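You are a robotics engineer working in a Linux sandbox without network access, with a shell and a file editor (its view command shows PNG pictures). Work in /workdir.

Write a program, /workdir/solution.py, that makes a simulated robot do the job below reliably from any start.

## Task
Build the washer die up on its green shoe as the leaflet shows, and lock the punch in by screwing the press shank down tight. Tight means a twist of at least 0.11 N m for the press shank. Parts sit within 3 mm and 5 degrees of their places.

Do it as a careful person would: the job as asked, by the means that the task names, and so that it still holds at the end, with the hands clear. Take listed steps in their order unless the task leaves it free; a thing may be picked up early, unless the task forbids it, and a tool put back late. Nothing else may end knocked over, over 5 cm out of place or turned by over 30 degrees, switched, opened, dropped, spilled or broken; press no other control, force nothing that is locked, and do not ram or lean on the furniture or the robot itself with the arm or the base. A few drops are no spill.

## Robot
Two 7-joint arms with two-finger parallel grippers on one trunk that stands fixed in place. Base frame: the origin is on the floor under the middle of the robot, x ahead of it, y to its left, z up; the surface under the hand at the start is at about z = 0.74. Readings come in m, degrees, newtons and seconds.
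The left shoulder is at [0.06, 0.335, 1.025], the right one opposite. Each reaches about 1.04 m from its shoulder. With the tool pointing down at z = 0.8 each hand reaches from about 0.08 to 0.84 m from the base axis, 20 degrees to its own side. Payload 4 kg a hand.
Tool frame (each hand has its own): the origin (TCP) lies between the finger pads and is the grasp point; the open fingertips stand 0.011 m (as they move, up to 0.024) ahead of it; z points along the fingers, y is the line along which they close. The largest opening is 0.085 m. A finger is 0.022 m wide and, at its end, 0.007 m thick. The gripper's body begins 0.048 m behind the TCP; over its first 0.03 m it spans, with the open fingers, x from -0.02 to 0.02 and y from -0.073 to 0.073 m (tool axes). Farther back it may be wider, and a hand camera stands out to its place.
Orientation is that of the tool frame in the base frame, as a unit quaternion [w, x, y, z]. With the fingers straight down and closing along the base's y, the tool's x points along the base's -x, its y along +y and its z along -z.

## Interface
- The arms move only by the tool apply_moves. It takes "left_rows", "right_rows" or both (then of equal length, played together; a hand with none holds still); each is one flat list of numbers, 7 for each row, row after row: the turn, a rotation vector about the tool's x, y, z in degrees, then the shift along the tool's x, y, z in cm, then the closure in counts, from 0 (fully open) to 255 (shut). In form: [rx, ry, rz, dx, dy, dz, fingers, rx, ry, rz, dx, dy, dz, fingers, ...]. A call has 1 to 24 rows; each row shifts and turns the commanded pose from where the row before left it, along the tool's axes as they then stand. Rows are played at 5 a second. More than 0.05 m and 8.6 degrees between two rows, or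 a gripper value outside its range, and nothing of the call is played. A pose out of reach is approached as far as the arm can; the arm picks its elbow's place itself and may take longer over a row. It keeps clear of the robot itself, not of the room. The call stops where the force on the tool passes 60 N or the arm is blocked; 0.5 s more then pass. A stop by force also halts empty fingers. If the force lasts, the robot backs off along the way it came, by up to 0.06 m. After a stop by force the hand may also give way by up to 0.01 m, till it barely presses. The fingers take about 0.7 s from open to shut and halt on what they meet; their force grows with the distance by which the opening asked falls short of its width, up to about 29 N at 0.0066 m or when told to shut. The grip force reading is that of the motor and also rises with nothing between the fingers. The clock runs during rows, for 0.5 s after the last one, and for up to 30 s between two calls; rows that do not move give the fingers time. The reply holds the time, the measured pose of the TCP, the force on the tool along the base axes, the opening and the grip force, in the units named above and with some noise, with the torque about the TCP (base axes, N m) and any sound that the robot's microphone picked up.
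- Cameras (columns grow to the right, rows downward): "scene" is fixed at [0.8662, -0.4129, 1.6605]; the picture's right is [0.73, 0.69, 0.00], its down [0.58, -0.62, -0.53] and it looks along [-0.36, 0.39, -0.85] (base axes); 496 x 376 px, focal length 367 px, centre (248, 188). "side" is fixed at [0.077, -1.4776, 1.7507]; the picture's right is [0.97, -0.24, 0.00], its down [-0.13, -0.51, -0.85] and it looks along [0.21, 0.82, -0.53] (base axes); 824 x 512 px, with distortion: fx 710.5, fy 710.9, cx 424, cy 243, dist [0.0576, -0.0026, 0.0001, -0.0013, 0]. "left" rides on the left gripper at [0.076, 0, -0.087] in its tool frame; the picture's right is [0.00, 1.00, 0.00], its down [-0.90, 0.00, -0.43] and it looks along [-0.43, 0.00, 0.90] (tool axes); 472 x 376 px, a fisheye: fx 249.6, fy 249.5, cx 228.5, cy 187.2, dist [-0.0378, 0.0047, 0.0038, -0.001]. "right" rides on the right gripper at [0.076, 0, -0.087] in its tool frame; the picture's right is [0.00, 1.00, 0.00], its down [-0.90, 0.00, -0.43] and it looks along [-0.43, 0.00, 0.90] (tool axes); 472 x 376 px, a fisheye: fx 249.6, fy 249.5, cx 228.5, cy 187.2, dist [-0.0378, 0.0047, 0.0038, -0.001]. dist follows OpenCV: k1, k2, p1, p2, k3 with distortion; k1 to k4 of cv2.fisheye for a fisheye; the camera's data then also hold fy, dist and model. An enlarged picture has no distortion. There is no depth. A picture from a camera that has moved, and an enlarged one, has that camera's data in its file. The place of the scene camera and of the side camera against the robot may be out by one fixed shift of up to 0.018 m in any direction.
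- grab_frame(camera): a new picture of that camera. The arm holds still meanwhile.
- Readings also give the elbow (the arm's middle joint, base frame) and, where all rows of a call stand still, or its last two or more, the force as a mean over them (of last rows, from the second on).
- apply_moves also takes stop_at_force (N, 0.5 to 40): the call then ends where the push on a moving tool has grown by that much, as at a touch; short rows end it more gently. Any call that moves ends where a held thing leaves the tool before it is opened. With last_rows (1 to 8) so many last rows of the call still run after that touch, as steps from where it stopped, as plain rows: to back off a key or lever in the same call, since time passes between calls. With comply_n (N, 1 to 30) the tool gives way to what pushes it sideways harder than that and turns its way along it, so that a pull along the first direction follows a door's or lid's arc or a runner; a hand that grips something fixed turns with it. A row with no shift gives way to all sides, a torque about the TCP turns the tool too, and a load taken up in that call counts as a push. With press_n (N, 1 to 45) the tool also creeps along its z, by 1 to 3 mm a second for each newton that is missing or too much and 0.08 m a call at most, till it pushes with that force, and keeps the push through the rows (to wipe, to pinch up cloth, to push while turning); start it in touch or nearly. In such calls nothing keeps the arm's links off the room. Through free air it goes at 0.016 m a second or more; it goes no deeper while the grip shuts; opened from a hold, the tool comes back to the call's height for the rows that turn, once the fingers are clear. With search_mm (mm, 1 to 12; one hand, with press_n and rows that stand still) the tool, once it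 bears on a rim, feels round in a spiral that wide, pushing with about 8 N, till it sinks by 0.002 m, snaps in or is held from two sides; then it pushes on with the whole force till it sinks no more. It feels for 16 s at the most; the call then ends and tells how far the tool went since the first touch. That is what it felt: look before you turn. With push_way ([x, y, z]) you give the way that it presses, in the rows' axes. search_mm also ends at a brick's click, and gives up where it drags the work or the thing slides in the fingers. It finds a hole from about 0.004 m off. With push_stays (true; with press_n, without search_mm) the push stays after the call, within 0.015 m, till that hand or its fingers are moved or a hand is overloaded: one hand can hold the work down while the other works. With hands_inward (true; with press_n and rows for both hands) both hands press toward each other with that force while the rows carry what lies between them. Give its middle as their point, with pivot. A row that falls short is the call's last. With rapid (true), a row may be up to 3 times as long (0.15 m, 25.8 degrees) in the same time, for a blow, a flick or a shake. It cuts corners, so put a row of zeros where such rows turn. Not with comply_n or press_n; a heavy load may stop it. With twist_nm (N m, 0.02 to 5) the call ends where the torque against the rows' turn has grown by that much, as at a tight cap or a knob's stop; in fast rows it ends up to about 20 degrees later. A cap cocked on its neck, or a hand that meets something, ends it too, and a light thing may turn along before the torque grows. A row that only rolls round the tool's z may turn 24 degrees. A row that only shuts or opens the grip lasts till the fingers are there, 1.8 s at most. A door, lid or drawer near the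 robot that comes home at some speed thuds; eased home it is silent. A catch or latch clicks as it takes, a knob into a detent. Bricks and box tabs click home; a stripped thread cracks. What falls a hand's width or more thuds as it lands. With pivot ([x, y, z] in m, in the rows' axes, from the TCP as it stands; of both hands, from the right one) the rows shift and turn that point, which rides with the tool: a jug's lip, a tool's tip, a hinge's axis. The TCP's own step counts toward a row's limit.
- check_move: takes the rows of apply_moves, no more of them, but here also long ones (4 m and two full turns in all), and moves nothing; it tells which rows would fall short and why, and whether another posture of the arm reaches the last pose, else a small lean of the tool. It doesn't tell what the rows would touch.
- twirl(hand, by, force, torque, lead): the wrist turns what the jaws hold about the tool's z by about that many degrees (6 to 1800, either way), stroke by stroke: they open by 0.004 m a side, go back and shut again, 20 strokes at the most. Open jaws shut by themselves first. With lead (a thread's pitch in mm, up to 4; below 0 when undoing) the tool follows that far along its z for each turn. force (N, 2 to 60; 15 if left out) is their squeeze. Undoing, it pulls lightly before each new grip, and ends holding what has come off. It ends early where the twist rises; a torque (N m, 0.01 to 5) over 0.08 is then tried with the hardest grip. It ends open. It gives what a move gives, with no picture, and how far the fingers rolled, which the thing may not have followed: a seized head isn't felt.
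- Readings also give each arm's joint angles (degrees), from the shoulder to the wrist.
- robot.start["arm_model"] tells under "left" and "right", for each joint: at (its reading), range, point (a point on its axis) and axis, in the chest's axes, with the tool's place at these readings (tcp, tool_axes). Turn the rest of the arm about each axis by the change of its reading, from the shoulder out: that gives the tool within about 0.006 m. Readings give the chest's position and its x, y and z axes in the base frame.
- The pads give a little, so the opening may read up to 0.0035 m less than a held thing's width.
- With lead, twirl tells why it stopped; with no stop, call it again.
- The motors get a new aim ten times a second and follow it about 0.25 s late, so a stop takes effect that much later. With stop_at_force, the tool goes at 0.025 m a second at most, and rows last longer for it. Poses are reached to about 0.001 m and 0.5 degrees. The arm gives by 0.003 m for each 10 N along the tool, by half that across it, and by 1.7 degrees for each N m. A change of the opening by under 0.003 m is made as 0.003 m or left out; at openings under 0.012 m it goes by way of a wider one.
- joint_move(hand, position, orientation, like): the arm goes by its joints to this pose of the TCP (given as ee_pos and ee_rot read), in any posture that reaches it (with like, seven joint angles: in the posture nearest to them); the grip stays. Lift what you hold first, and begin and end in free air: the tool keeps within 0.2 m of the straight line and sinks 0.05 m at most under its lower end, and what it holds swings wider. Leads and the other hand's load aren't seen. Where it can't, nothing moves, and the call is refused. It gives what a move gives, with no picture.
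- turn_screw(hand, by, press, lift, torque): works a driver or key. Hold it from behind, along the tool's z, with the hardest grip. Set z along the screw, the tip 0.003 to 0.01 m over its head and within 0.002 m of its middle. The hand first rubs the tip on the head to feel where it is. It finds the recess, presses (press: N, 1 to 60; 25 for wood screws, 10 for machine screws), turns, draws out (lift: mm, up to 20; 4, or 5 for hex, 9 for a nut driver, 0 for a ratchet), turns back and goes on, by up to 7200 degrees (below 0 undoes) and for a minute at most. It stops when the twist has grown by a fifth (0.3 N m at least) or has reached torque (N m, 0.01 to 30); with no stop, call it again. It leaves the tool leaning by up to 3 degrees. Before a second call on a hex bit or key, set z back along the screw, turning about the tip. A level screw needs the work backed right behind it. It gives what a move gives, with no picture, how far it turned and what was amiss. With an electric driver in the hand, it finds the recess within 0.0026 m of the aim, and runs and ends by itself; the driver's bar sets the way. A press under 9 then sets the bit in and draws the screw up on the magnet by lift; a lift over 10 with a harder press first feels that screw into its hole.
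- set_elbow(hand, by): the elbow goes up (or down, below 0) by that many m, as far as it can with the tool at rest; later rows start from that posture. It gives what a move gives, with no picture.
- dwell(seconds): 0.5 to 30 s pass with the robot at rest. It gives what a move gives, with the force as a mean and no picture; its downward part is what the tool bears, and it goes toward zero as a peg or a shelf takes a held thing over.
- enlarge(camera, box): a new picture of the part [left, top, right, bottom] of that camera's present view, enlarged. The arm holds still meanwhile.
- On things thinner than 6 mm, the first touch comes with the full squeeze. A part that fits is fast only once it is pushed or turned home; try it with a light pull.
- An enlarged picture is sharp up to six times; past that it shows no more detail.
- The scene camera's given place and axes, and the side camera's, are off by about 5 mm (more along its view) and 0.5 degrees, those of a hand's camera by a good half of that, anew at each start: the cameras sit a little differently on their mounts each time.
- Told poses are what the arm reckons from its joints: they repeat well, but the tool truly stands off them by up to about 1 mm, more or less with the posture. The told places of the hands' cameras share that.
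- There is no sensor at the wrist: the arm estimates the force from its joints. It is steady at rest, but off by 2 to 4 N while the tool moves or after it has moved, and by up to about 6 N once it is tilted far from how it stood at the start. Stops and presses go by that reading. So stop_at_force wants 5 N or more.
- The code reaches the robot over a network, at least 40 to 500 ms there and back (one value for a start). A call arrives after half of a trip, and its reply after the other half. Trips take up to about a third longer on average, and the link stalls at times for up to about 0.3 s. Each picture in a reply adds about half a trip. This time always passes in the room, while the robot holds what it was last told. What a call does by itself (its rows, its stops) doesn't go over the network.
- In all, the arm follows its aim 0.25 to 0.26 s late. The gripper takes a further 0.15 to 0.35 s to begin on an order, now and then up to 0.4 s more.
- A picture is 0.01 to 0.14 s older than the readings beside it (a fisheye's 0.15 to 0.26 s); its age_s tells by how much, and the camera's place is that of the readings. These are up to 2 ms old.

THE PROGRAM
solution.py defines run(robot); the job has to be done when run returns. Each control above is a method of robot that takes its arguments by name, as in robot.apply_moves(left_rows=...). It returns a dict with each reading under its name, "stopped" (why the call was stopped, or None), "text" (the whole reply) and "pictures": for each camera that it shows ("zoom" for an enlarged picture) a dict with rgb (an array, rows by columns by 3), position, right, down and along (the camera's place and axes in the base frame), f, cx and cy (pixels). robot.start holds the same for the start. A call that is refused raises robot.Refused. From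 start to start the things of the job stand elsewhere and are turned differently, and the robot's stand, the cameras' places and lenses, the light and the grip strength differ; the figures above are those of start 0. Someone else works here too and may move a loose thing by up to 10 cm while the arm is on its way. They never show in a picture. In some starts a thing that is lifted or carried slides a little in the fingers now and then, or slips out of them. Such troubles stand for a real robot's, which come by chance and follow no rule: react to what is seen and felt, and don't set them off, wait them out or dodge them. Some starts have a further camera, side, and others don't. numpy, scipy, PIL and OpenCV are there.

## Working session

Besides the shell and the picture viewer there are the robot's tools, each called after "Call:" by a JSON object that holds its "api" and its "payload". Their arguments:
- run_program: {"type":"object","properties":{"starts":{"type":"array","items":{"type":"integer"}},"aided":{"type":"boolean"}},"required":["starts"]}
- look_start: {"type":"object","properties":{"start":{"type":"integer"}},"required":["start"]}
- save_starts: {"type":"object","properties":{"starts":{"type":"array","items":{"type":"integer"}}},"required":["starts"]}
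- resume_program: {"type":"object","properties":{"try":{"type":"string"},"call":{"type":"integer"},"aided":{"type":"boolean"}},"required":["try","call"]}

Start 0 reads:
time_s: 0.0
left_ee_pos: [0.4345, 0.1494, 1.0533]
left_ee_rot: [-0.001, 0.0, 1.0, 0.0]
left_contact_force: [0.0, 0.0, 0.0]
left_ft_torque: [0.0, 0.0, 0.0]
left_finger_gap: 0.0852
left_grasp_force: 0.0
left_joint angles: [-1.5, 19.0, -37.8, 86.5, 11.7, 78.6, 142.9]
left_elbow: [0.193, 0.34, 1.424]
right_ee_pos: [0.5044, -0.2026, 1.0172]
right_ee_rot: [0.001, -0.001, 1.0, 0.0]
right_contact_force: [0.0, 0.0, 0.0]
right_ft_torque: [0.0, 0.0, 0.0]
right_finger_gap: 0.0852
right_grasp_force: 0.1
right_joint angles: [-16.7, 31.8, -54.3, 82.6, 25.9, 78.6, 141.5]
right_elbow: [0.266, -0.4, 1.385]
chest position: [-0.0001, 0.0001, 1.0246]
chest axes: [[1.0, 0.0004, 0.0], [-0.0004, 1.0, 0.0], [0.0, 0.0, 1.0]]
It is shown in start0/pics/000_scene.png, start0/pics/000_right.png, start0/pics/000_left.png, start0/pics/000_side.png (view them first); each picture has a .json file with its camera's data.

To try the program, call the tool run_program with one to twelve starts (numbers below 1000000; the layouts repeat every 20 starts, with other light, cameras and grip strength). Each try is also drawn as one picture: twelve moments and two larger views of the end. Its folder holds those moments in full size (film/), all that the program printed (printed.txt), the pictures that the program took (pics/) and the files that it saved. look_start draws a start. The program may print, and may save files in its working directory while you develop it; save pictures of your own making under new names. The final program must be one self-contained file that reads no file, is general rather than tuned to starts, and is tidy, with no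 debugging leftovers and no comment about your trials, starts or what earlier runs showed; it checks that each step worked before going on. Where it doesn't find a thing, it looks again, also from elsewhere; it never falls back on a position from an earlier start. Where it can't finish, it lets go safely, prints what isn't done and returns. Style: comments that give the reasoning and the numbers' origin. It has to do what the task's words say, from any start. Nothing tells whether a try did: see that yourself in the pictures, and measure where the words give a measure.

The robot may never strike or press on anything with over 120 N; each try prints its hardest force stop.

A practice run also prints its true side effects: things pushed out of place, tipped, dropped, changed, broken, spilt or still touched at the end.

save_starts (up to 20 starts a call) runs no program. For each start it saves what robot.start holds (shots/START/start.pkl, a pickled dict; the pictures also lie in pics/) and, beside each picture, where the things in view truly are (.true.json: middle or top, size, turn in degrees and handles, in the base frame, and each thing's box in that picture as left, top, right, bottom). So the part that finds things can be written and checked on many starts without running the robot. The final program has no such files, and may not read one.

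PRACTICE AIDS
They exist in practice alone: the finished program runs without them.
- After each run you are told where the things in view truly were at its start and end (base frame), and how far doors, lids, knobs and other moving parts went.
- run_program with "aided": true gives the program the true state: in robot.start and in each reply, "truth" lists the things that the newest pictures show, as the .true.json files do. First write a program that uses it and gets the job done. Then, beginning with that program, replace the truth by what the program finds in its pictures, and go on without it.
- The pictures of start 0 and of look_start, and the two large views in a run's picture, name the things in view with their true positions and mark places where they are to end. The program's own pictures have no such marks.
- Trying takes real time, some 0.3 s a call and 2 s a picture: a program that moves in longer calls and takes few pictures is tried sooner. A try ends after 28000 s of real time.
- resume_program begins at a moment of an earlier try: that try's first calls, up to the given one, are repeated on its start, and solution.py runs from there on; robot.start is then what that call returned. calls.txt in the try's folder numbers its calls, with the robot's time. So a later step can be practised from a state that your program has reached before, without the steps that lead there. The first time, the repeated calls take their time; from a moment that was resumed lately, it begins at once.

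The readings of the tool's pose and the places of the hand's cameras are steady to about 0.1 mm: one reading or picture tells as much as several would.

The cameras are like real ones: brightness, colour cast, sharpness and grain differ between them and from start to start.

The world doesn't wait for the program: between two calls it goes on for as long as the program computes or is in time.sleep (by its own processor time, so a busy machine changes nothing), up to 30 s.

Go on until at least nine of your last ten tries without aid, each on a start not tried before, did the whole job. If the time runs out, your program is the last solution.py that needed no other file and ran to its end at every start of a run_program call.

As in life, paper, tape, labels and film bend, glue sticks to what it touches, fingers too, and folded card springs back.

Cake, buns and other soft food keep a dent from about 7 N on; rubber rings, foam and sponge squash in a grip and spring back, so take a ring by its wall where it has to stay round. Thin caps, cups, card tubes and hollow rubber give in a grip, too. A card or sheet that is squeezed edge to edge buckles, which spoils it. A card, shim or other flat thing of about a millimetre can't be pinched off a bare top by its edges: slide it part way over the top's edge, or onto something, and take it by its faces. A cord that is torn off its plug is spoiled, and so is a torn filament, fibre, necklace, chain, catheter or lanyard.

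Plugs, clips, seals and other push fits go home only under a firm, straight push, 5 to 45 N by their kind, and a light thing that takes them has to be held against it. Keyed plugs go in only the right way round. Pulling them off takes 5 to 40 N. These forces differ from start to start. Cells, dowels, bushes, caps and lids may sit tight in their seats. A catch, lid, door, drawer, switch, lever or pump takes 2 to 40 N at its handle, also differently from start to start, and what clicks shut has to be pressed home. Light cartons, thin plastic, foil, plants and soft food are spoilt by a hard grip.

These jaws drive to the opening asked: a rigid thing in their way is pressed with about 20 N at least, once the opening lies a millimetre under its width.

```bash
cd /workdir; ls -laR . | head -50; cat start0/pics/*.json | head -100; nproc; free -g; python3 -c "import cv2,scipy,numpy;print(cv2.__version__,scipy.__version__,numpy.__version__)"
```

```text
.:
total 16
drwxr-xr-x  4 agent agent 4096 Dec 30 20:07 .
drwxr-xr-x 22 root  root  4096 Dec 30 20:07 ..
drwxr-xr-x  2 agent agent 4096 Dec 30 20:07 pics
drwxr-xr-x  3 agent agent 4096 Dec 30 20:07 start0

./pics:
total 8
drwxr-xr-x 2 agent agent 4096 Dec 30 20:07 .
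drwxr-xr-x 4 agent agent 4096 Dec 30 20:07 ..

./start0:
total 12
drwxr-xr-x 3 agent agent 4096 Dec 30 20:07 .
drwxr-xr-x 4 agent agent 4096 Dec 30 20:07 ..
drwxr-xr-x 2 agent agent 4096 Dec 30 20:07 pics

./start0/pics:
total 1440
drwxr-xr-x 2 agent agent   4096 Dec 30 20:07 .
drwxr-xr-x 3 agent agent   4096 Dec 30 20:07 ..
-rw-r--r-- 1 agent agent    270 Jan  1  1970 000_left.json
-rw-r--r-- 1 agent agent 266494 Jan  1  1970 000_left.png
-rw-r--r-- 1 agent agent    271 Jan  1  1970 000_right.json
-rw-r--r-- 1 agent agent 257942 Jan  1  1970 000_right.png
-rw-r--r-- 1 agent agent    197 Jan  1  1970 000_scene.json
-rw-r--r-- 1 agent agent 263714 Jan  1  1970 000_scene.png
-rw-r--r-- 1 agent agent    277 Jan  1  1970 000_side.json
-rw-r--r-- 1 agent agent 655302 Jan  1  1970 000_side.png
{"position": [0.3587, 0.1499, 1.1391], "right": [0.001, 1.0, 0.0006], "down": [0.9029, -0.0012, 0.4298], "along": [0.4298, 0.0001, -0.9029], "f": 249.6, "cx": 228.5, "cy": 187.2, "fy": 249.5, "dist": [-0.0378, 0.0047, 0.0038, -0.001], "model": "fisheye", "age_s": 0.211}{"position": [0.4271, -0.2026, 1.1039], "right": [-0.001, 1.0, 0.0006], "down": [0.9018, 0.0006, 0.4323], "along": [0.4323, 0.0009, -0.9018], "f": 249.6, "cx": 228.5, "cy": 187.2, "fy": 249.5, "dist": [-0.0378, 0.0047, 0.0038, -0.001], "model": "fisheye", "age_s": 0.189}{"position": [0.8662, -0.4129, 1.6605], "right": [0.7267, 0.687, 0.0], "down": [0.5825, -0.6161, -0.5302], "along": [-0.3642, 0.3853, -0.8479], "f": 367.0, "cx": 248.0, "cy": 188.0, "age_s": 0.075}{"position": [0.077, -1.4776, 1.7507], "right": [0.9699, -0.2436, 0.0], "down": [-0.1291, -0.5139, -0.8481], "along": [0.2066, 0.8225, -0.5298], "f": 710.5, "cx": 424.0, "cy": 243.0, "fy": 710.9, "dist": [0.0576, -0.0026, 0.0001, -0.0013, 0], "model": "radial", "age_s":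 0.078}2
               total        used        free      shared  buff/cache   available
Mem:               3           0           3           0           0           3
Swap:              0           0           0
4.12.0 1.16.1 2.3.5
```

View /workdir/start0/pics/000_scene.png

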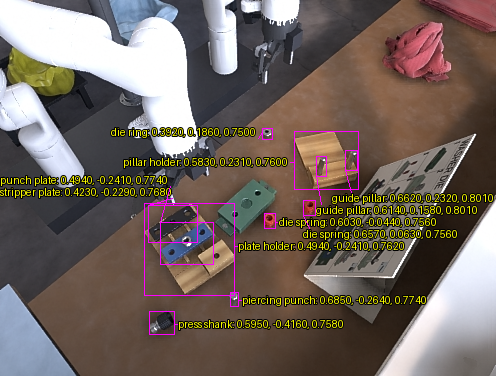

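View /workdir/start0/pics/000_right.png

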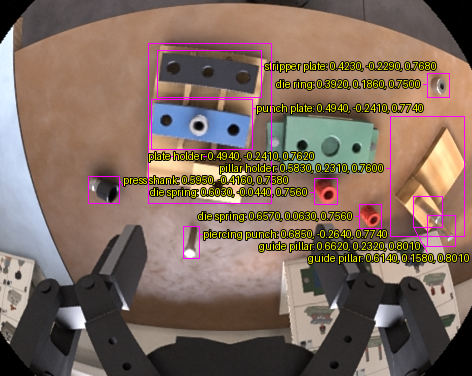

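View /workdir/start0/pics/000_left.png

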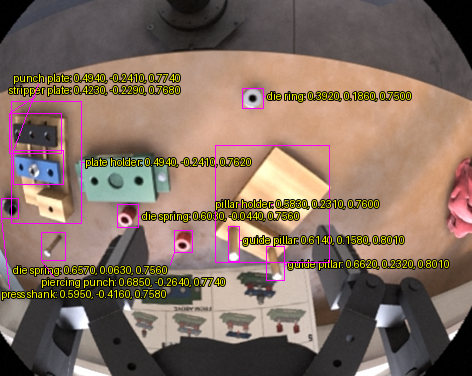

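View /workdir/start0/pics/000_side.png

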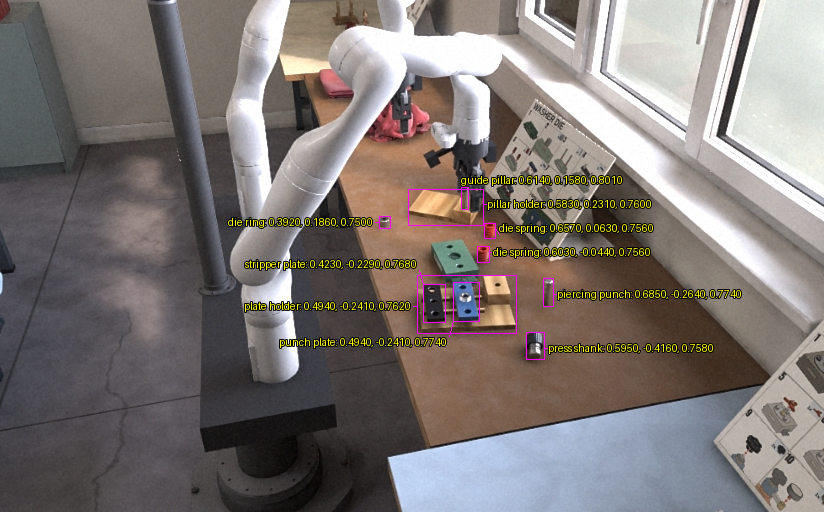

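Call:
{"api": "save_starts", "payload": {"starts": [0,1,2,3,4,5,6,7,8,9,10,11,12,13,14,15,16,17,18,19]}}

```text
shots/0: start.pkl, pics/000_scene.true.json, pics/000_right.true.json, pics/000_left.true.json, pics/000_side.true.json
shots/1: start.pkl, pics/000_scene.true.json, pics/000_right.true.json, pics/000_left.true.json, pics/000_side.true.json
shots/2: start.pkl, pics/000_scene.true.json, pics/000_right.true.json, pics/000_left.true.json, pics/000_side.true.json
shots/3: start.pkl, pics/000_scene.true.json, pics/000_right.true.json, pics/000_left.true.json, pics/000_side.true.json
shots/4: start.pkl, pics/000_scene.true.json, pics/000_right.true.json, pics/000_left.true.json, pics/000_side.true.json
shots/5: start.pkl, pics/000_scene.true.json, pics/000_right.true.json, pics/000_left.true.json, pics/000_side.true.json
shots/6: start.pkl, pics/000_scene.true.json, pics/000_right.true.json, pics/000_left.true.json, pics/000_side.true.json
shots/7: start.pkl, pics/000_scene.true.json, pics/000_right.true.json, pics/000_left.true.json, pics/000_side.true.json
shots/8: start.pkl, pics/000_scene.true.json, pics/000_right.true.json, pics/000_left.true.json, pics/000_side.true.json
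shots/9: start.pkl, pics/000_scene.true.json, pics/000_right.true.json, pics/000_left.true.json, pics/000_side.true.json
shots/10: start.pkl, pics/000_scene.true.json, pics/000_right.true.json, pics/000_left.true.json, pics/000_side.true.json
shots/11: start.pkl, pics/000_scene.true.json, pics/000_right.true.json, pics/000_left.true.json, pics/000_side.true.json
shots/12: start.pkl, pics/000_scene.true.json, pics/000_right.true.json, pics/000_left.true.json, pics/000_side.true.json
shots/13: start.pkl, pics/000_scene.true.json, pics/000_right.true.json, pics/000_left.true.json, pics/000_side.true.json
shots/14: start.pkl, pics/000_scene.true.json, pics/000_right.true.json, pics/000_left.true.json, pics/000_side.true.json
shots/15: start.pkl, pics/000_scene.true.json, pics/000_right.true.json, pics/000_left.true.json, pics/000_side.true.json
shots/16: start.pkl, pics/000_scene.true.json, pics/000_right.true.json, pics/000_left.true.json, pics/000_side.true.json
shots/17: start.pkl, pics/000_scene.true.json, pics/000_right.true.json, pics/000_left.true.json, pics/000_side.true.json
shots/18: start.pkl, pics/000_scene.true.json, pics/000_right.true.json, pics/000_left.true.json, pics/000_side.true.json
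shots/19: start.pkl, pics/000_scene.true.json, pics/000_right.true.json, pics/000_left.true.json, pics/000_side.true.json
```

```bash
cd /workdir; ls -R shots/0 pics | head -40; cat shots/0/pics/*scene*.true.json; python3 -c "
import pickle
d=pickle.load(open('shots/0/start.pkl','rb'))
for k,v in d.items():
    if k=='pictures':
        for c,p in v.items(): print(c,{a:(b if a!='rgb' else b.shape) for a,b in p.items()})
    else: print(k,repr(v))
"
```

```text
pics:

shots/0:
pics
start.pkl

shots/0/pics:
000_left.json
000_left.png
000_left.true.json
000_right.json
000_right.png
000_right.true.json
000_scene.json
000_scene.png
000_scene.true.json
000_side.json
000_side.png
000_side.true.json
{"time_s": 0.0, "things": [{"name": "guide pillar", "centre": [0.662, 0.232, 0.801], "size": [0.016, 0.016, 0.102], "yaw": -123.0, "tilt": 0, "foot_top_z": [0.75, 0.852], "box": [345, 150, 357, 170]}, {"name": "die spring", "centre": [0.603, -0.044, 0.756], "size": [0.03, 0.03, 0.032], "yaw": 11.0, "tilt": 0, "foot_top_z": [0.74, 0.772], "box": [264, 213, 275, 228]}, {"name": "guide pillar", "centre": [0.614, 0.158, 0.801], "size": [0.016, 0.016, 0.102], "yaw": -123.0, "tilt": 0, "foot_top_z": [0.75, 0.852], "box": [316, 156, 326, 176]}, {"name": "die spring", "centre": [0.657, 0.063, 0.756], "size": [0.03, 0.03, 0.032], "yaw": -88.0, "tilt": 0, "foot_top_z": [0.74, 0.772], "box": [303, 200, 315, 215]}, {"name": "die ring", "centre": [0.392, 0.186, 0.75], "size": [0.03, 0.03, 0.02], "yaw": 41.0, "tilt": 0, "foot_top_z": [0.74, 0.76], "box": [262, 128, 272, 139]}, {"name": "stripper plate", "centre": [0.423, -0.229, 0.768], "size": [0.128, 0.04, 0.01], "yaw": -100.0, "tilt": 0, "foot_top_z": [0.763, 0.773], "box": [148, 205, 197, 242]}, {"name": "punch plate", "centre": [0.494, -0.241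, 0.774], "size": [0.132, 0.044, 0.022], "yaw": -100.0, "tilt": 0, "foot_top_z": [0.763, 0.785], "box": [160, 222, 213, 264]}, {"name": "piercing punch", "centre": [0.685, -0.264, 0.774], "size": [0.018, 0.018, 0.069], "yaw": -111.0, "tilt": 0, "foot_top_z": [0.74, 0.809], "box": [230, 292, 238, 306]}, {"name": "press shank", "centre": [0.595, -0.416, 0.758], "size": [0.036, 0.036, 0.05], "yaw": -109.0, "tilt": 103, "foot_top_z": [0.734, 0.781], "box": [149, 311, 174, 334]}, {"name": "plate holder", "centre": [0.494, -0.241, 0.762], "size": [0.148, 0.208, 0.044], "yaw": -100.0, "tilt": 0, "foot_top_z": [0.74, 0.784], "box": [144, 203, 234, 295]}, {"name": "pillar holder", "centre": [0.583, 0.231, 0.76], "size": [0.132, 0.184, 0.04], "yaw": -123.0, "tilt": 0, "foot_top_z": [0.74, 0.78], "box": [294, 131, 358, 189]}]}stopped None
text 'time_s: 0.0\nleft_ee_pos: [0.4345, 0.1494, 1.0533]\nleft_ee_rot: [-0.001, 0.0, 1.0, 0.0]\nleft_contact_force: [0.0, 0.0, 0.0]\nleft_ft_torque: [0.0, 0.0, 0.0]\nleft_finger_gap: 0.0852\nleft_grasp_force: 0.0\nleft_joint angles: [-1.5, 19.0, -37.8, 86.5, 11.7, 78.6, 142.9]\nleft_elbow: [0.193, 0.34, 1.424]\nright_ee_pos: [0.5044, -0.2026, 1.0172]\nright_ee_rot: [0.001, -0.001, 1.0, 0.0]\nright_contact_force: [0.0, 0.0, 0.0]\nright_ft_torque: [0.0, 0.0, 0.0]\nright_finger_gap: 0.0852\nright_grasp_force: 0.1\nright_joint angles: [-16.7, 31.8, -54.3, 82.6, 25.9, 78.6, 141.5]\nright_elbow: [0.266, -0.4, 1.385]\nchest position: [-0.0001, 0.0001, 1.0246]\nchest axes: [[1.0, 0.0004, 0.0], [-0.0004, 1.0, 0.0], [0.0, 0.0, 1.0]]'
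time_s 0.0
left_ee_pos [0.4345, 0.1494, 1.0533]
left_ee_rot [-0.001, 0.0, 1.0, 0.0]
left_contact_force [0.0, 0.0, 0.0]
left_ft_torque [0.0, 0.0, 0.0]
left_finger_gap 0.0852
left_grasp_force 0.0
left_joint angles [-1.5, 19.0, -37.8, 86.5, 11.7, 78.6, 142.9]
left_elbow [0.193, 0.34, 1.424]
right_ee_pos [0.5044, -0.2026, 1.0172]
right_ee_rot [0.001, -0.001, 1.0, 0.0]
right_contact_force [0.0, 0.0, 0.0]
right_ft_torque [0.0, 0.0, 0.0]
right_finger_gap 0.0852
right_grasp_force 0.1
right_joint angles [-16.7, 31.8, -54.3, 82.6, 25.9, 78.6, 141.5]
right_elbow [0.266, -0.4, 1.385]
chest position [-0.0001, 0.0001, 1.0246]
chest axes [[1.0, 0.0004, 0.0], [-0.0004, 1.0, 0.0], [0.0, 0.0, 1.0]]
scene {'position': array([ 0.8662, -0.4129,  1.6605]), 'right': array([0.7267, 0.687 , 0.    ]), 'down': array([ 0.5825, -0.6161, -0.5302]), 'along': array([-0.3642,  0.3853, -0.8479]), 'f': 367.0, 'cx': 248.0, 'cy': 188.0, 'age_s': 0.075, 'rgb': (376, 496, 3)}
right {'position': array([ 0.4271, -0.2026,  1.1039]), 'right': array([-1.e-03,  1.e+00,  6.e-04]), 'down': array([9.018e-01, 6.000e-04, 4.323e-01]), 'along': array([ 4.323e-01,  9.000e-04, -9.018e-01]), 'f': 249.6, 'cx': 228.5, 'cy': 187.2, 'fy': 249.5, 'dist': array([-0.0378,  0.0047,  0.0038, -0.001 ]), 'model': 'fisheye', 'age_s': 0.189, 'rgb': (376, 472, 3)}
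left {'position': array([0.3587, 0.1499, 1.1391]), 'right': array([1.e-03, 1.e+00, 6.e-04]), 'down': array([ 0.9029, -0.0012,  0.4298]), 'along': array([ 4.298e-01,  1.000e-04, -9.029e-01]), 'f': 249.6, 'cx': 228.5, 'cy': 187.2, 'fy': 249.5, 'dist': array([-0.0378,  0.0047,  0.0038, -0.001 ]), 'model': 'fisheye', 'age_s': 0.211, 'rgb': (376, 472, 3)}
side {'position': array([ 0.077 , -1.4776,  1.7507]), 'right': array([ 0.9699, -0.2436,  0.    ]), 'down': array([-0.1291, -0.5139, -0.8481]), 'along': array([ 0.2066,  0.8225, -0.5298]), 'f': 710.5, 'cx': 424.0, 'cy': 243.0, 'fy': 710.9, 'dist': array([ 0.0576, -0.0026,  0.0001, -0.0013,  0.    ]), 'model': 'radial', 'age_s': 0.078, 'rgb': (512, 824, 3)}
arm_model {'left': {'at': [-1.54, 18.99, -37.83, 86.5, 11.73, 78.59, 142.91], 'range': [[-175.0, 175.0], [-126.0, 126.0], [-175.0, 175.0], [2.0, 145.0], [-175.0, 175.0], [-117.0, 117.0], [-175.0, 175.0]], 'point': [[0.06, 0.33, -0.1284], [0.0599, 0.3354, 0.0], [0.1281, 0.3436, 0.1989], [0.193, 0.3403, 0.3991], [0.3523, 0.2119, 0.359], [0.435, 0.1491, 0.3379], [0.4347, 0.1491, 0.1705]], 'axis': [[0.0, 0.0, -1.0], [-0.0269, 0.9996, 0.0], [0.3252, 0.0087, 0.9456], [0.5585, 0.8052, -0.1995], [0.7815, -0.5914, -0.1988], [0.6034, 0.7975, -0.0002], [-0.0009, 0.0004, -1.0]], 'slides': [False, False, False, False, False, False, False], 'tcp': [0.4346, 0.1491, 0.0284], 'tool_axes': [[-1.0, 0.0004, 0.0009], [0.0004, 1.0, 0.0004], [-0.0009, 0.0004, -1.0]]}, 'right': {'at': [-16.68, 31.78, -54.32, 82.61, 25.92, 78.64, 141.54], 'range': [[-175.0, 175.0], [-126.0, 126.0], [-175.0, 175.0], [2.0, 145.0], [-175.0, 175.0], [-117.0, 117.0], [-175.0, 175.0]], 'point': [[0.06, -0.33, -0.1284], [0.0585, -0.3352, 0.0], [0.1628, -0.3731, 0.1788], [0.2658, -0.4, 0.3604], [0.4225, -0.2679, 0.3224], [0.5037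, -0.203, 0.3017], [0.5039, -0.2028, 0.1343]], 'axis': [[0.0, 0.0, 1.0], [0.2871, 0.9579, 0.0], [-0.5045, 0.1512, -0.8501], [-0.494, 0.757, 0.4278], [-0.7671, -0.611, 0.1953], [-0.6232, 0.7821, -0.0009], [-0.0019, -0.0003, 1.0]], 'slides': [False, False, False, False, False, False, False], 'tcp': [0.5041, -0.2028, -0.0078], 'tool_axes': [[-1.0, -0.0016, -0.0019], [-0.0016, 1.0, 0.0003], [0.0019, 0.0003, -1.0]]}}
```

```bash
cd /workdir; mkdir -p v; cat > mont.py <<'E'
import sys,cv2,numpy as np
def mont(files,out,cols,scale=1.0,label=True):
    ims=[cv2.imread(f) if isinstance(f,str) else f for f in files]
    ims=[cv2.resize(i,None,fx=scale,fy=scale,interpolation=cv2.INTER_AREA if scale<1 else cv2.INTER_CUBIC) for i in ims]
    h=max(i.shape[0] for i in ims);w=max(i.shape[1] for i in ims)
    rows=(len(ims)+cols-1)//cols
    M=np.zeros((rows*h,cols*w,3),np.uint8)
    for k,i in enumerate(ims):
        r,c=divmod(k,cols);M[r*h:r*h+i.shape[0],c*w:c*w+i.shape[1]]=i
        if label: cv2.putText(M,str(files[k])[-28:] if isinstance(files[k],str) else str(k),(c*w+3,r*h+12),0,0.4,(0,255,255),1)
    cv2.imwrite(out,M)
if __name__=='__main__':
    mont(sys.argv[4:],sys.argv[1],int(sys.argv[2]),float(sys.argv[3]))
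E
python3 mont.py v/a.png 4 1 $(for i in $(seq 0 11); do echo shots/$i/pics/000_scene.png; done)
python3 - <<'E'
import json,pickle,glob
for s in range(20):
    T={}
    for c in ['scene','left','right','side']:
        try: d=json.load(open(f'shots/{s}/pics/000_{c}.true.json'))
        except: continue
        for t in d['things']: T[(t['name'],tuple(t['centre']))]=t
    d=pickle.load(open(f'shots/{s}/start.pkl','rb'))
    print('--',s,d['left_ee_pos'],d['right_ee_pos'],list(d['pictures']),d['chest position'],d['pictures']['scene']['position'])
    if s<4:
      for k in sorted(T): t=T[k];print('   ',t['name'],t['centre'],t['size'],t['yaw'],t['tilt'],t['foot_top_z'])
E
```

```text
-- 0 [0.4345, 0.1494, 1.0533] [0.5044, -0.2026, 1.0172] ['scene', 'right', 'left', 'side'] [-0.0001, 0.0001, 1.0246] [ 0.8662 -0.4129  1.6605]
    die ring [0.392, 0.186, 0.75] [0.03, 0.03, 0.02] 41.0 0 [0.74, 0.76]
    die spring [0.603, -0.044, 0.756] [0.03, 0.03, 0.032] 11.0 0 [0.74, 0.772]
    die spring [0.657, 0.063, 0.756] [0.03, 0.03, 0.032] -88.0 0 [0.74, 0.772]
    guide pillar [0.614, 0.158, 0.801] [0.016, 0.016, 0.102] -123.0 0 [0.75, 0.852]
    guide pillar [0.662, 0.232, 0.801] [0.016, 0.016, 0.102] -123.0 0 [0.75, 0.852]
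    piercing punch [0.685, -0.264, 0.774] [0.018, 0.018, 0.069] -111.0 0 [0.74, 0.809]
    pillar holder [0.583, 0.231, 0.76] [0.132, 0.184, 0.04] -123.0 0 [0.74, 0.78]
    plate holder [0.494, -0.241, 0.762] [0.148, 0.208, 0.044] -100.0 0 [0.74, 0.784]
    press shank [0.595, -0.416, 0.758] [0.036, 0.036, 0.05] -109.0 103 [0.734, 0.781]
    punch plate [0.494, -0.241, 0.774] [0.132, 0.044, 0.022] -100.0 0 [0.763, 0.785]
    stripper plate [0.423, -0.229, 0.768] [0.128, 0.04, 0.01] -100.0 0 [0.763, 0.773]
-- 1 [0.4638, 0.2833, 1.0614] [0.4492, -0.0971, 1.0489] ['scene', 'right', 'left', 'side'] [0.0001, -0.0, 1.0249] [ 0.3129 -0.4996  1.5354]
    die ring [0.599, 0.394, 0.75] [0.03, 0.03, 0.02] 100.0 0 [0.74, 0.76]
    die spring [0.396, 0.194, 0.756] [0.03, 0.03, 0.032] -88.0 0 [0.74, 0.772]
    die spring [0.445, 0.174, 0.756] [0.03, 0.03, 0.032] -115.0 0 [0.74, 0.772]
    guide pillar [0.701, 0.229, 0.801] [0.016, 0.016, 0.102] -92.0 0 [0.75, 0.852]
    guide pillar [0.705, 0.317, 0.801] [0.016, 0.016, 0.102] -92.0 0 [0.75, 0.852]
    piercing punch [0.66, 0.011, 0.774] [0.018, 0.018, 0.069] 117.0 0 [0.74, 0.809]
    pillar holder [0.637, 0.276, 0.76] [0.132, 0.184, 0.04] -92.0 0 [0.74, 0.78]
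    plate holder [0.579, -0.179, 0.762] [0.148, 0.208, 0.044] -88.0 0 [0.74, 0.784]
    press shank [0.727, -0.24, 0.758] [0.036, 0.036, 0.05] -91.0 103 [0.734, 0.781]
    punch plate [0.579, -0.179, 0.774] [0.132, 0.044, 0.022] -88.0 0 [0.763, 0.785]
    stripper plate [0.507, -0.181, 0.768] [0.128, 0.04, 0.01] -88.0 0 [0.763, 0.773]
-- 2 [0.5101, 0.1881, 1.0328] [0.5413, -0.3164, 0.992] ['scene', 'right', 'left', 'side'] [0.0002, -0.0001, 1.0248] [ 1.0399 -0.5022  1.4467]
    die ring [0.608, 0.042, 0.75] [0.03, 0.03, 0.02] 152.0 0 [0.74, 0.76]
    die spring [0.434, 0.199, 0.756] [0.03, 0.03, 0.032] 133.0 0 [0.74, 0.772]
    die spring [0.546, 0.167, 0.77] [0.03, 0.03, 0.032] 107.0 0 [0.754, 0.786]
    guide pillar [0.633, 0.105, 0.801] [0.016, 0.016, 0.102] -111.0 0 [0.75, 0.852]
    guide pillar [0.664, 0.187, 0.801] [0.016, 0.016, 0.102] -111.0 0 [0.75, 0.852]
    piercing punch [0.652, -0.246, 0.774] [0.018, 0.018, 0.069] -127.0 0 [0.74, 0.809]
    pillar holder [0.586, 0.169, 0.76] [0.132, 0.184, 0.04] -111.0 0 [0.74, 0.78]
    plate holder [0.503, -0.329, 0.762] [0.148, 0.208, 0.044] -81.0 0 [0.74, 0.784]
    press shank [0.738, -0.335, 0.758] [0.036, 0.036, 0.05] 22.0 103 [0.734, 0.781]
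    punch plate [0.503, -0.329, 0.774] [0.132, 0.044, 0.022] -81.0 0 [0.763, 0.785]
    stripper plate [0.432, -0.34, 0.768] [0.128, 0.04, 0.01] -81.0 0 [0.763, 0.773]
-- 3 [0.511, 0.1867, 1.0506] [0.4273, -0.1693, 1.0754] ['scene', 'right', 'left', 'side'] [-0.0, -0.0001, 1.0247] [ 0.7769 -0.5008  1.5098]
    die ring [0.564, 0.277, 0.75] [0.03, 0.03, 0.02] 53.0 0 [0.74, 0.76]
    die spring [0.324, -0.004, 0.756] [0.03, 0.03, 0.032] 116.0 0 [0.74, 0.772]
    die spring [0.517, 0.126, 0.756] [0.03, 0.03, 0.032] -173.0 0 [0.74, 0.772]
    guide pillar [0.449, 0.233, 0.801] [0.016, 0.016, 0.102] -77.0 0 [0.75, 0.852]
    guide pillar [0.468, 0.147, 0.801] [0.016, 0.016, 0.102] -77.0 0 [0.75, 0.852]
    piercing punch [0.565, -0.149, 0.774] [0.018, 0.018, 0.069] 90.0 0 [0.74, 0.809]
    pillar holder [0.394, 0.175, 0.76] [0.132, 0.184, 0.04] -77.0 0 [0.74, 0.78]
    plate holder [0.375, -0.275, 0.762] [0.148, 0.208, 0.044] -109.0 0 [0.74, 0.784]
    press shank [0.523, -0.266, 0.758] [0.036, 0.036, 0.05] -14.0 103 [0.734, 0.781]
    punch plate [0.375, -0.275, 0.774] [0.132, 0.044, 0.022] -109.0 0 [0.763, 0.785]
    stripper plate [0.307, -0.251, 0.768] [0.128, 0.04, 0.01] -109.0 0 [0.763, 0.773]
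    washer die leaflet [0.716, 0.156, 0.873] [0.42, 0.193, 0.265] -88.0 0 [0.74, 1.005]
-- 4 [0.5072, 0.1957, 1.0108] [0.5073, -0.1961, 1.0213] ['scene', 'right', 'left', 'side'] [0.0, -0.0001, 1.0247] [0.3909 0.7605 1.4364]
-- 5 [0.4168, 0.1925, 1.0895] [0.4935, -0.2293, 1.0229] ['scene', 'right', 'left', 'side'] [-0.0, -0.0002, 1.0246] [0.2125 0.8141 1.4067]
-- 6 [0.504, 0.3489, 1.0738] [0.4511, -0.088, 1.0449] ['scene', 'right', 'left', 'side'] [0.0001, -0.0, 1.0248] [0.9725 0.7587 1.8819]
-- 7 [0.4245, 0.1771, 1.0846] [0.4752, -0.2645, 1.0891] ['scene', 'right', 'left', 'side'] [-0.0, 0.0002, 1.0249] [0.3229 0.8536 1.4467]
-- 8 [0.5365, 0.3244, 0.9978] [0.5257, -0.135, 1.0079] ['scene', 'right', 'left', 'side'] [-0.0, -0.0001, 1.0248] [0.9824 0.2676 1.6388]
-- 9 [0.4787, 0.2563, 1.0191] [0.4482, -0.1019, 1.091] ['scene', 'right', 'left', 'side'] [-0.0001, 0.0002, 1.025] [-0.0262  1.3101  1.7771]
-- 10 [0.4747, 0.264, 1.0104] [0.4382, -0.1383, 1.0814] ['scene', 'right', 'left', 'side'] [-0.0, -0.0, 1.0249] [0.0683 1.122  1.5987]
-- 11 [0.5081, 0.3673, 0.9962] [0.4484, -0.1012, 1.0485] ['scene', 'right', 'left', 'side'] [-0.0002, -0.0001, 1.0247] [-0.163   0.3556  1.5357]
-- 12 [0.5372, 0.2553, 0.9911] [0.5179, -0.1652, 1.0203] ['scene', 'right', 'left', 'side'] [0.0, -0.0, 1.0248] [ 0.8637 -0.4927  1.5195]
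-- 13 [0.4889, 0.2376, 1.0204] [0.4968, -0.2203, 1.0391] ['scene', 'right', 'left', 'side'] [0.0001, 0.0, 1.0249] [0.8252 0.4825 1.4539]
-- 14 [0.4512, 0.0885, 1.0557] [0.5593, -0.4427, 0.999] ['scene', 'right', 'left', 'side'] [-0.0, 0.0001, 1.0248] [0.8932 0.3207 1.5407]
-- 15 [0.442, 0.1266, 1.0912] [0.4645, -0.2817, 1.0201] ['scene', 'right', 'left', 'side'] [0.0, 0.0, 1.0248] [ 0.5474 -0.83    1.3377]
-- 16 [0.5231, 0.1489, 1.0211] [0.427, -0.1708, 1.073] ['scene', 'right', 'left', 'side'] [-0.0, 0.0, 1.0249] [0.2544 0.6404 1.3258]
-- 17 [0.4954, 0.3846, 1.0229] [0.3745, -0.0349, 1.0738] ['scene', 'right', 'left', 'side'] [0.0, 0.0001, 1.0248] [ 0.8245 -0.3231  1.65  ]
-- 18 [0.4074, 0.2125, 1.0821] [0.5052, -0.1998, 1.038] ['scene', 'right', 'left', 'side'] [-0.0001, -0.0, 1.0247] [0.296  0.8958 1.381 ]
-- 19 [0.4459, 0.1122, 1.0498] [0.4699, -0.2728, 1.0508] ['scene', 'right', 'left', 'side'] [-0.0002, -0.0001, 1.0249] [0.9393 0.6182 1.4614]
```

View /workdir/v/a.png

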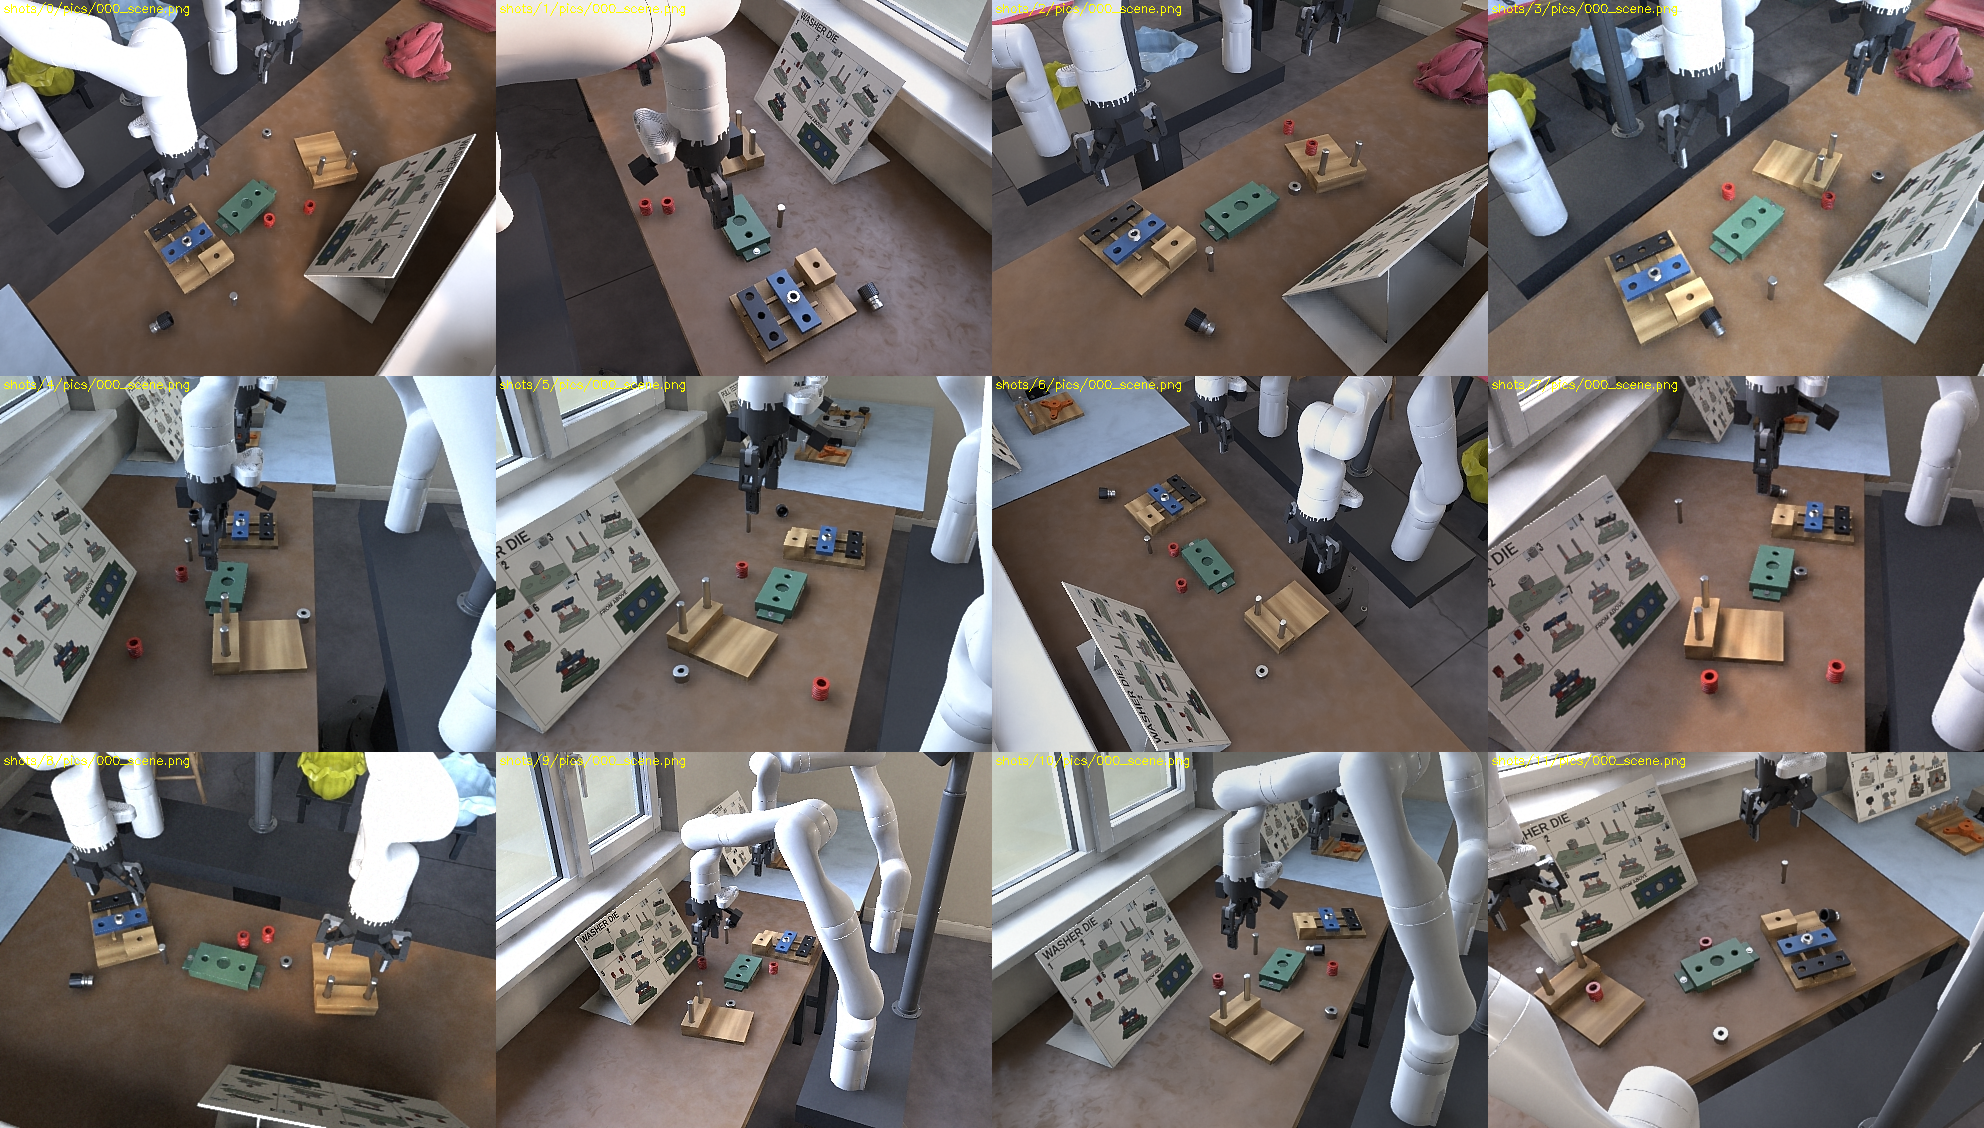

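```bash
cd /workdir; python3 mont.py v/a.png 4 1 $(for i in $(seq 12 19); do echo shots/$i/pics/000_scene.png; done)
python3 - <<'E'
import json,pickle,glob
for s in range(20):
    T={}
    for c in ['scene','left','right','side']:
        try: d=json.load(open(f'shots/{s}/pics/000_{c}.true.json'))
        except: continue
        for t in d['things']: T[(t['name'],tuple(t['centre']))]=t
    print(s,'; '.join(f"{T[k]['name'].split()[-1] if 'holder' not in k[0] else k[0][:3]+'H'} {T[k]['centre'][0]:.2f} {T[k]['centre'][1]:.2f} {T[k]['centre'][2]:.3f} y{T[k]['yaw']:.0f}"+(f" t{T[k]['tilt']}" if T[k]['tilt'] else '') for k in sorted(T) if 'plate'!=k[0][-5:] and 'guide' not in k[0]))
E
```

```text
0 ring 0.39 0.19 0.750 y41; spring 0.60 -0.04 0.756 y11; spring 0.66 0.06 0.756 y-88; punch 0.69 -0.26 0.774 y-111; pilH 0.58 0.23 0.760 y-123; plaH 0.49 -0.24 0.762 y-100; shank 0.59 -0.42 0.758 y-109 t103
1 ring 0.60 0.39 0.750 y100; spring 0.40 0.19 0.756 y-88; spring 0.45 0.17 0.756 y-115; punch 0.66 0.01 0.774 y117; pilH 0.64 0.28 0.760 y-92; plaH 0.58 -0.18 0.762 y-88; shank 0.73 -0.24 0.758 y-91 t103
2 ring 0.61 0.04 0.750 y152; spring 0.43 0.20 0.756 y133; spring 0.55 0.17 0.770 y107; punch 0.65 -0.25 0.774 y-127; pilH 0.59 0.17 0.760 y-111; plaH 0.50 -0.33 0.762 y-81; shank 0.74 -0.34 0.758 y22 t103
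3 ring 0.56 0.28 0.750 y53; spring 0.32 -0.00 0.756 y116; spring 0.52 0.13 0.756 y-173; punch 0.56 -0.15 0.774 y90; pilH 0.39 0.17 0.760 y-77; plaH 0.38 -0.28 0.762 y-109; shank 0.52 -0.27 0.758 y-14 t103; leaflet 0.72 0.16 0.873 y-88
4 ring 0.34 0.08 0.750 y159; spring 0.64 -0.03 0.756 y-73; spring 0.69 0.21 0.756 y115; punch 0.64 -0.10 0.774 y-101; pilH 0.43 0.18 0.760 y-82; plaH 0.52 -0.24 0.762 y-85; shank 0.66 -0.26 0.765 y13 t180; leaflet 0.86 0.17 0.873 y-91
5 ring 0.53 0.30 0.750 y-8; spring 0.28 0.25 0.756 y53; spring 0.54 -0.04 0.756 y-15; punch 0.60 -0.25 0.774 y-115; pilH 0.49 0.19 0.760 y-98; plaH 0.37 -0.24 0.762 y-84; shank 0.54 -0.38 0.758 y-64 t103; leaflet 0.76 0.28 0.873 y-95
6 ring 0.64 0.40 0.750 y-137; spring 0.63 -0.04 0.756 y-56; spring 0.68 0.07 0.756 y-79; punch 0.69 -0.09 0.774 y-46; pilH 0.49 0.31 0.760 y-84; plaH 0.56 -0.22 0.762 y-84; shank 0.69 -0.36 0.758 y179 t103
7 ring 0.36 -0.00 0.750 y-62; spring 0.27 0.27 0.756 y-124; spring 0.49 0.34 0.756 y-12; punch 0.70 -0.16 0.774 y-13; pilH 0.47 0.21 0.760 y-83; plaH 0.35 -0.22 0.762 y-88; shank 0.46 -0.35 0.758 y-166 t103; leaflet 0.75 0.31 0.873 y-104
8 ring 0.42 0.19 0.750 y66; spring 0.36 0.13 0.756 y13; spring 0.39 0.07 0.756 y119; punch 0.50 -0.09 0.774 y-39; pilH 0.42 0.32 0.760 y-76; plaH 0.43 -0.24 0.762 y-55; shank 0.61 -0.25 0.758 y112 t103; leaflet 0.77 0.35 0.873 y-84
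9 ring 0.45 0.18 0.750 y-179; spring 0.38 -0.04 0.756 y-80; spring 0.62 0.01 0.756 y155; punch 0.60 -0.15 0.774 y175; pilH 0.45 0.26 0.760 y-83; plaH 0.39 -0.20 0.762 y-91; shank 0.63 -0.27 0.758 y-46 t103; leaflet 0.77 0.14 0.873 y-94
10 ring 0.29 0.13 0.750 y-66; spring 0.35 -0.05 0.756 y82; spring 0.61 0.14 0.756 y-128; punch 0.58 -0.04 0.774 y154; pilH 0.44 0.26 0.760 y-105; plaH 0.43 -0.29 0.762 y-62; shank 0.42 -0.12 0.758 y3 t103; leaflet 0.78 0.30 0.873 y-89
11 ring 0.26 0.13 0.750 y-178; spring 0.48 0.32 0.770 y-151; spring 0.48 0.05 0.756 y-117; punch 0.60 -0.25 0.774 y-70; pilH 0.47 0.33 0.760 y-66; plaH 0.37 -0.15 0.762 y-101; shank 0.41 -0.26 0.762 y-100 t116; leaflet 0.75 0.18 0.873 y-76
12 ring 0.57 0.05 0.750 y54; spring 0.31 0.08 0.756 y-166; spring 0.33 0.03 0.756 y-175; punch 0.53 -0.05 0.774 y-168; pilH 0.54 0.23 0.760 y-97; plaH 0.41 -0.21 0.762 y-68; shank 0.59 -0.19 0.758 y-84 t103; leaflet 0.83 0.29 0.873 y-92
13 ring 0.56 0.17 0.750 y-124; spring 0.26 0.04 0.756 y-86; spring 0.59 0.09 0.756 y70; punch 0.54 -0.19 0.774 y-179; pilH 0.35 0.17 0.760 y-79; plaH 0.40 -0.31 0.762 y-90; shank 0.52 -0.27 0.758 y92 t103; leaflet 0.76 0.12 0.873 y-89
14 ring 0.48 0.00 0.755 y-72 t90; spring 0.26 -0.14 0.756 y11; spring 0.53 0.22 0.756 y75; punch 0.52 -0.37 0.774 y103; pilH 0.35 0.12 0.760 y-94; plaH 0.39 -0.36 0.762 y-90; shank 0.53 -0.49 0.758 y-32 t103; leaflet 0.80 0.04 0.873 y-96
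15 ring 0.60 0.06 0.750 y-28; spring 0.64 -0.09 0.756 y-153; spring 0.65 0.24 0.756 y-34; punch 0.75 -0.23 0.774 y-1; pilH 0.49 0.21 0.760 y-95; plaH 0.47 -0.25 0.762 y-112; shank 0.65 -0.40 0.758 y154 t103
16 ring 0.62 0.18 0.764 y88; spring 0.39 0.01 0.756 y125; spring 0.45 -0.11 0.756 y170; punch 0.65 -0.09 0.774 y18; pilH 0.61 0.12 0.760 y-128; plaH 0.50 -0.27 0.762 y-128; shank 0.58 -0.21 0.758 y174 t103; leaflet 0.87 0.12 0.873 y-83
17 ring 0.52 0.44 0.756 y-139 t38; spring 0.56 -0.02 0.756 y-93; spring 0.70 0.12 0.756 y-137; punch 0.80 -0.03 0.774 y-31; pilH 0.58 0.35 0.760 y-97; plaH 0.52 -0.15 0.762 y-80; shank 0.73 -0.16 0.758 y8 t103
18 ring 0.26 0.08 0.750 y-142; spring 0.50 0.09 0.756 y171; spring 0.56 0.08 0.756 y-99; punch 0.49 -0.13 0.748 y-130 t87; pilH 0.46 0.22 0.760 y-120; plaH 0.37 -0.26 0.762 y-120; shank 0.57 -0.14 0.758 y-116 t103; leaflet 0.76 0.27 0.873 y-101
19 ring 0.68 0.13 0.750 y53; spring 0.35 0.01 0.756 y-25; spring 0.64 -0.07 0.756 y-46; punch 0.55 -0.21 0.774 y8; pilH 0.53 0.14 0.760 y-99; plaH 0.51 -0.33 0.762 y-83; shank 0.65 -0.38 0.758 y-148 t103
```

View /workdir/v/a.png

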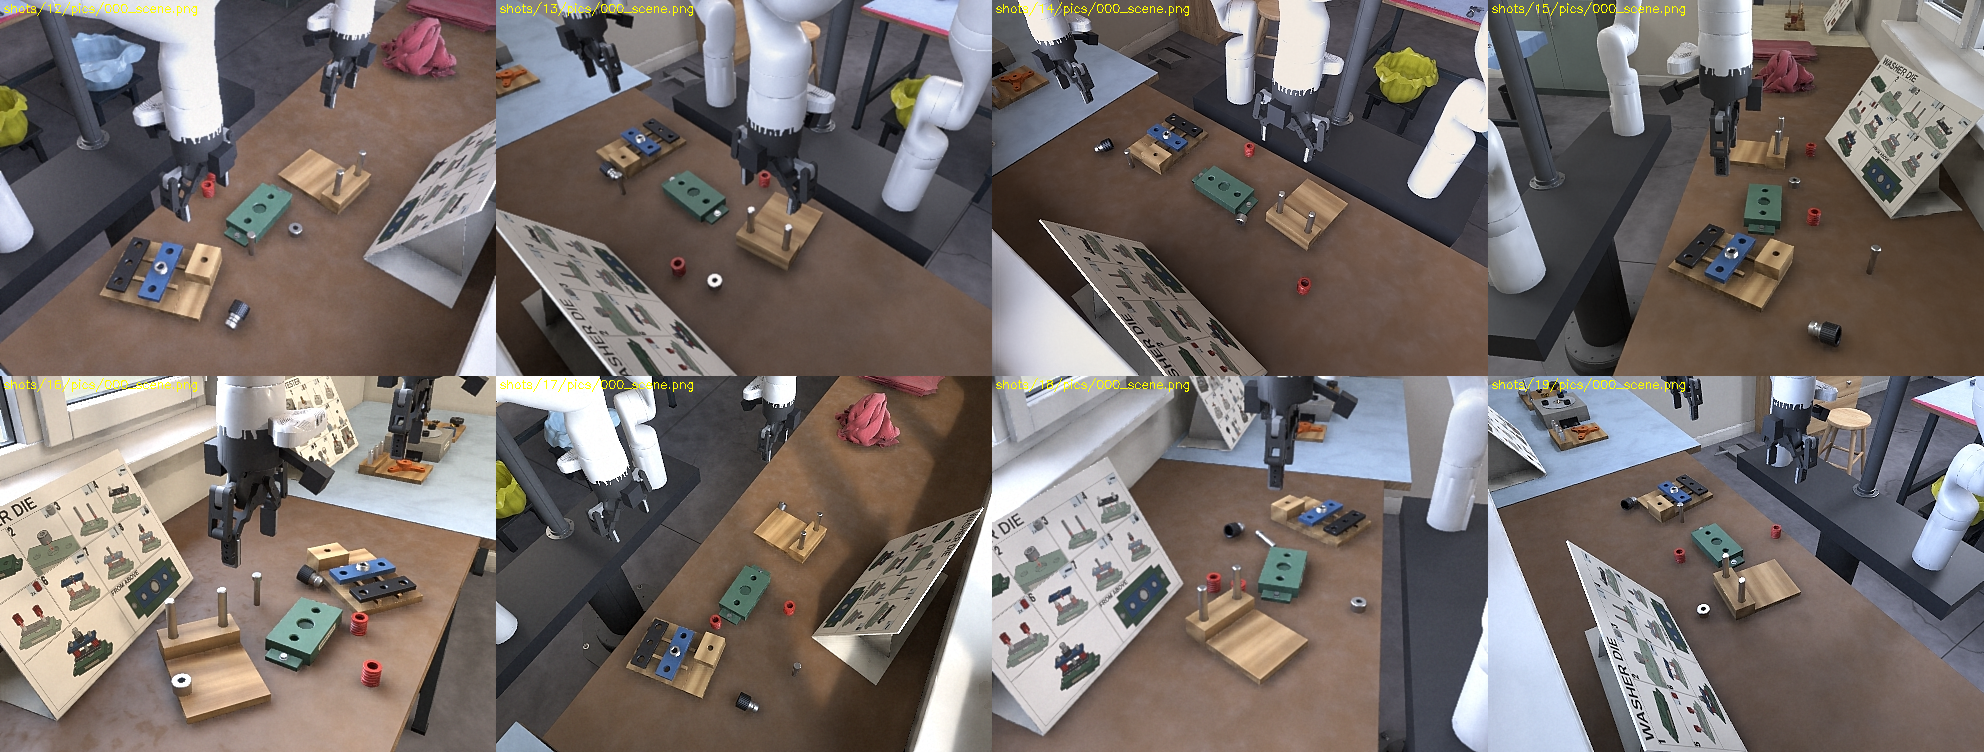

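```bash
cd /workdir; cat > solution.py <<'E'
import numpy as np, cv2
from scipy.spatial.transform import Rotation as Rot
def q2R(q): return Rot.from_quat([q[1],q[2],q[3],q[0]]).as_matrix()
def run(robot):
    st=robot.start
    print([a for a in dir(robot) if not a.startswith('_')])
    for box in ([0,70,200,350],[20,90,130,200],[80,90,190,210],[0,170,110,300],[70,170,190,290],[30,240,140,330]):
        r=robot.enlarge(camera='scene',box=box)
        print({k:(v if k!='rgb' else v.shape) for k,v in r['pictures']['zoom'].items()}, r.keys())
    for cam in ('left','right'):
        for box in ([0,0,472,376],[118,40,354,228]):
            r=robot.enlarge(camera=cam,box=box)
            print({k:(v if k!='rgb' else v.shape) for k,v in r['pictures']['zoom'].items()}, r['text'])
    r=robot.apply_moves(left_rows=[0,0,0,0,0,1,0])
    print(r.keys(), r['text'], list(r['pictures']))
    r=robot.check_move(left_rows=[0,0,0,0,0,10,0,0,-90,0,0,0,0,0])
    print(r)
E
```

```text
(no output)
```

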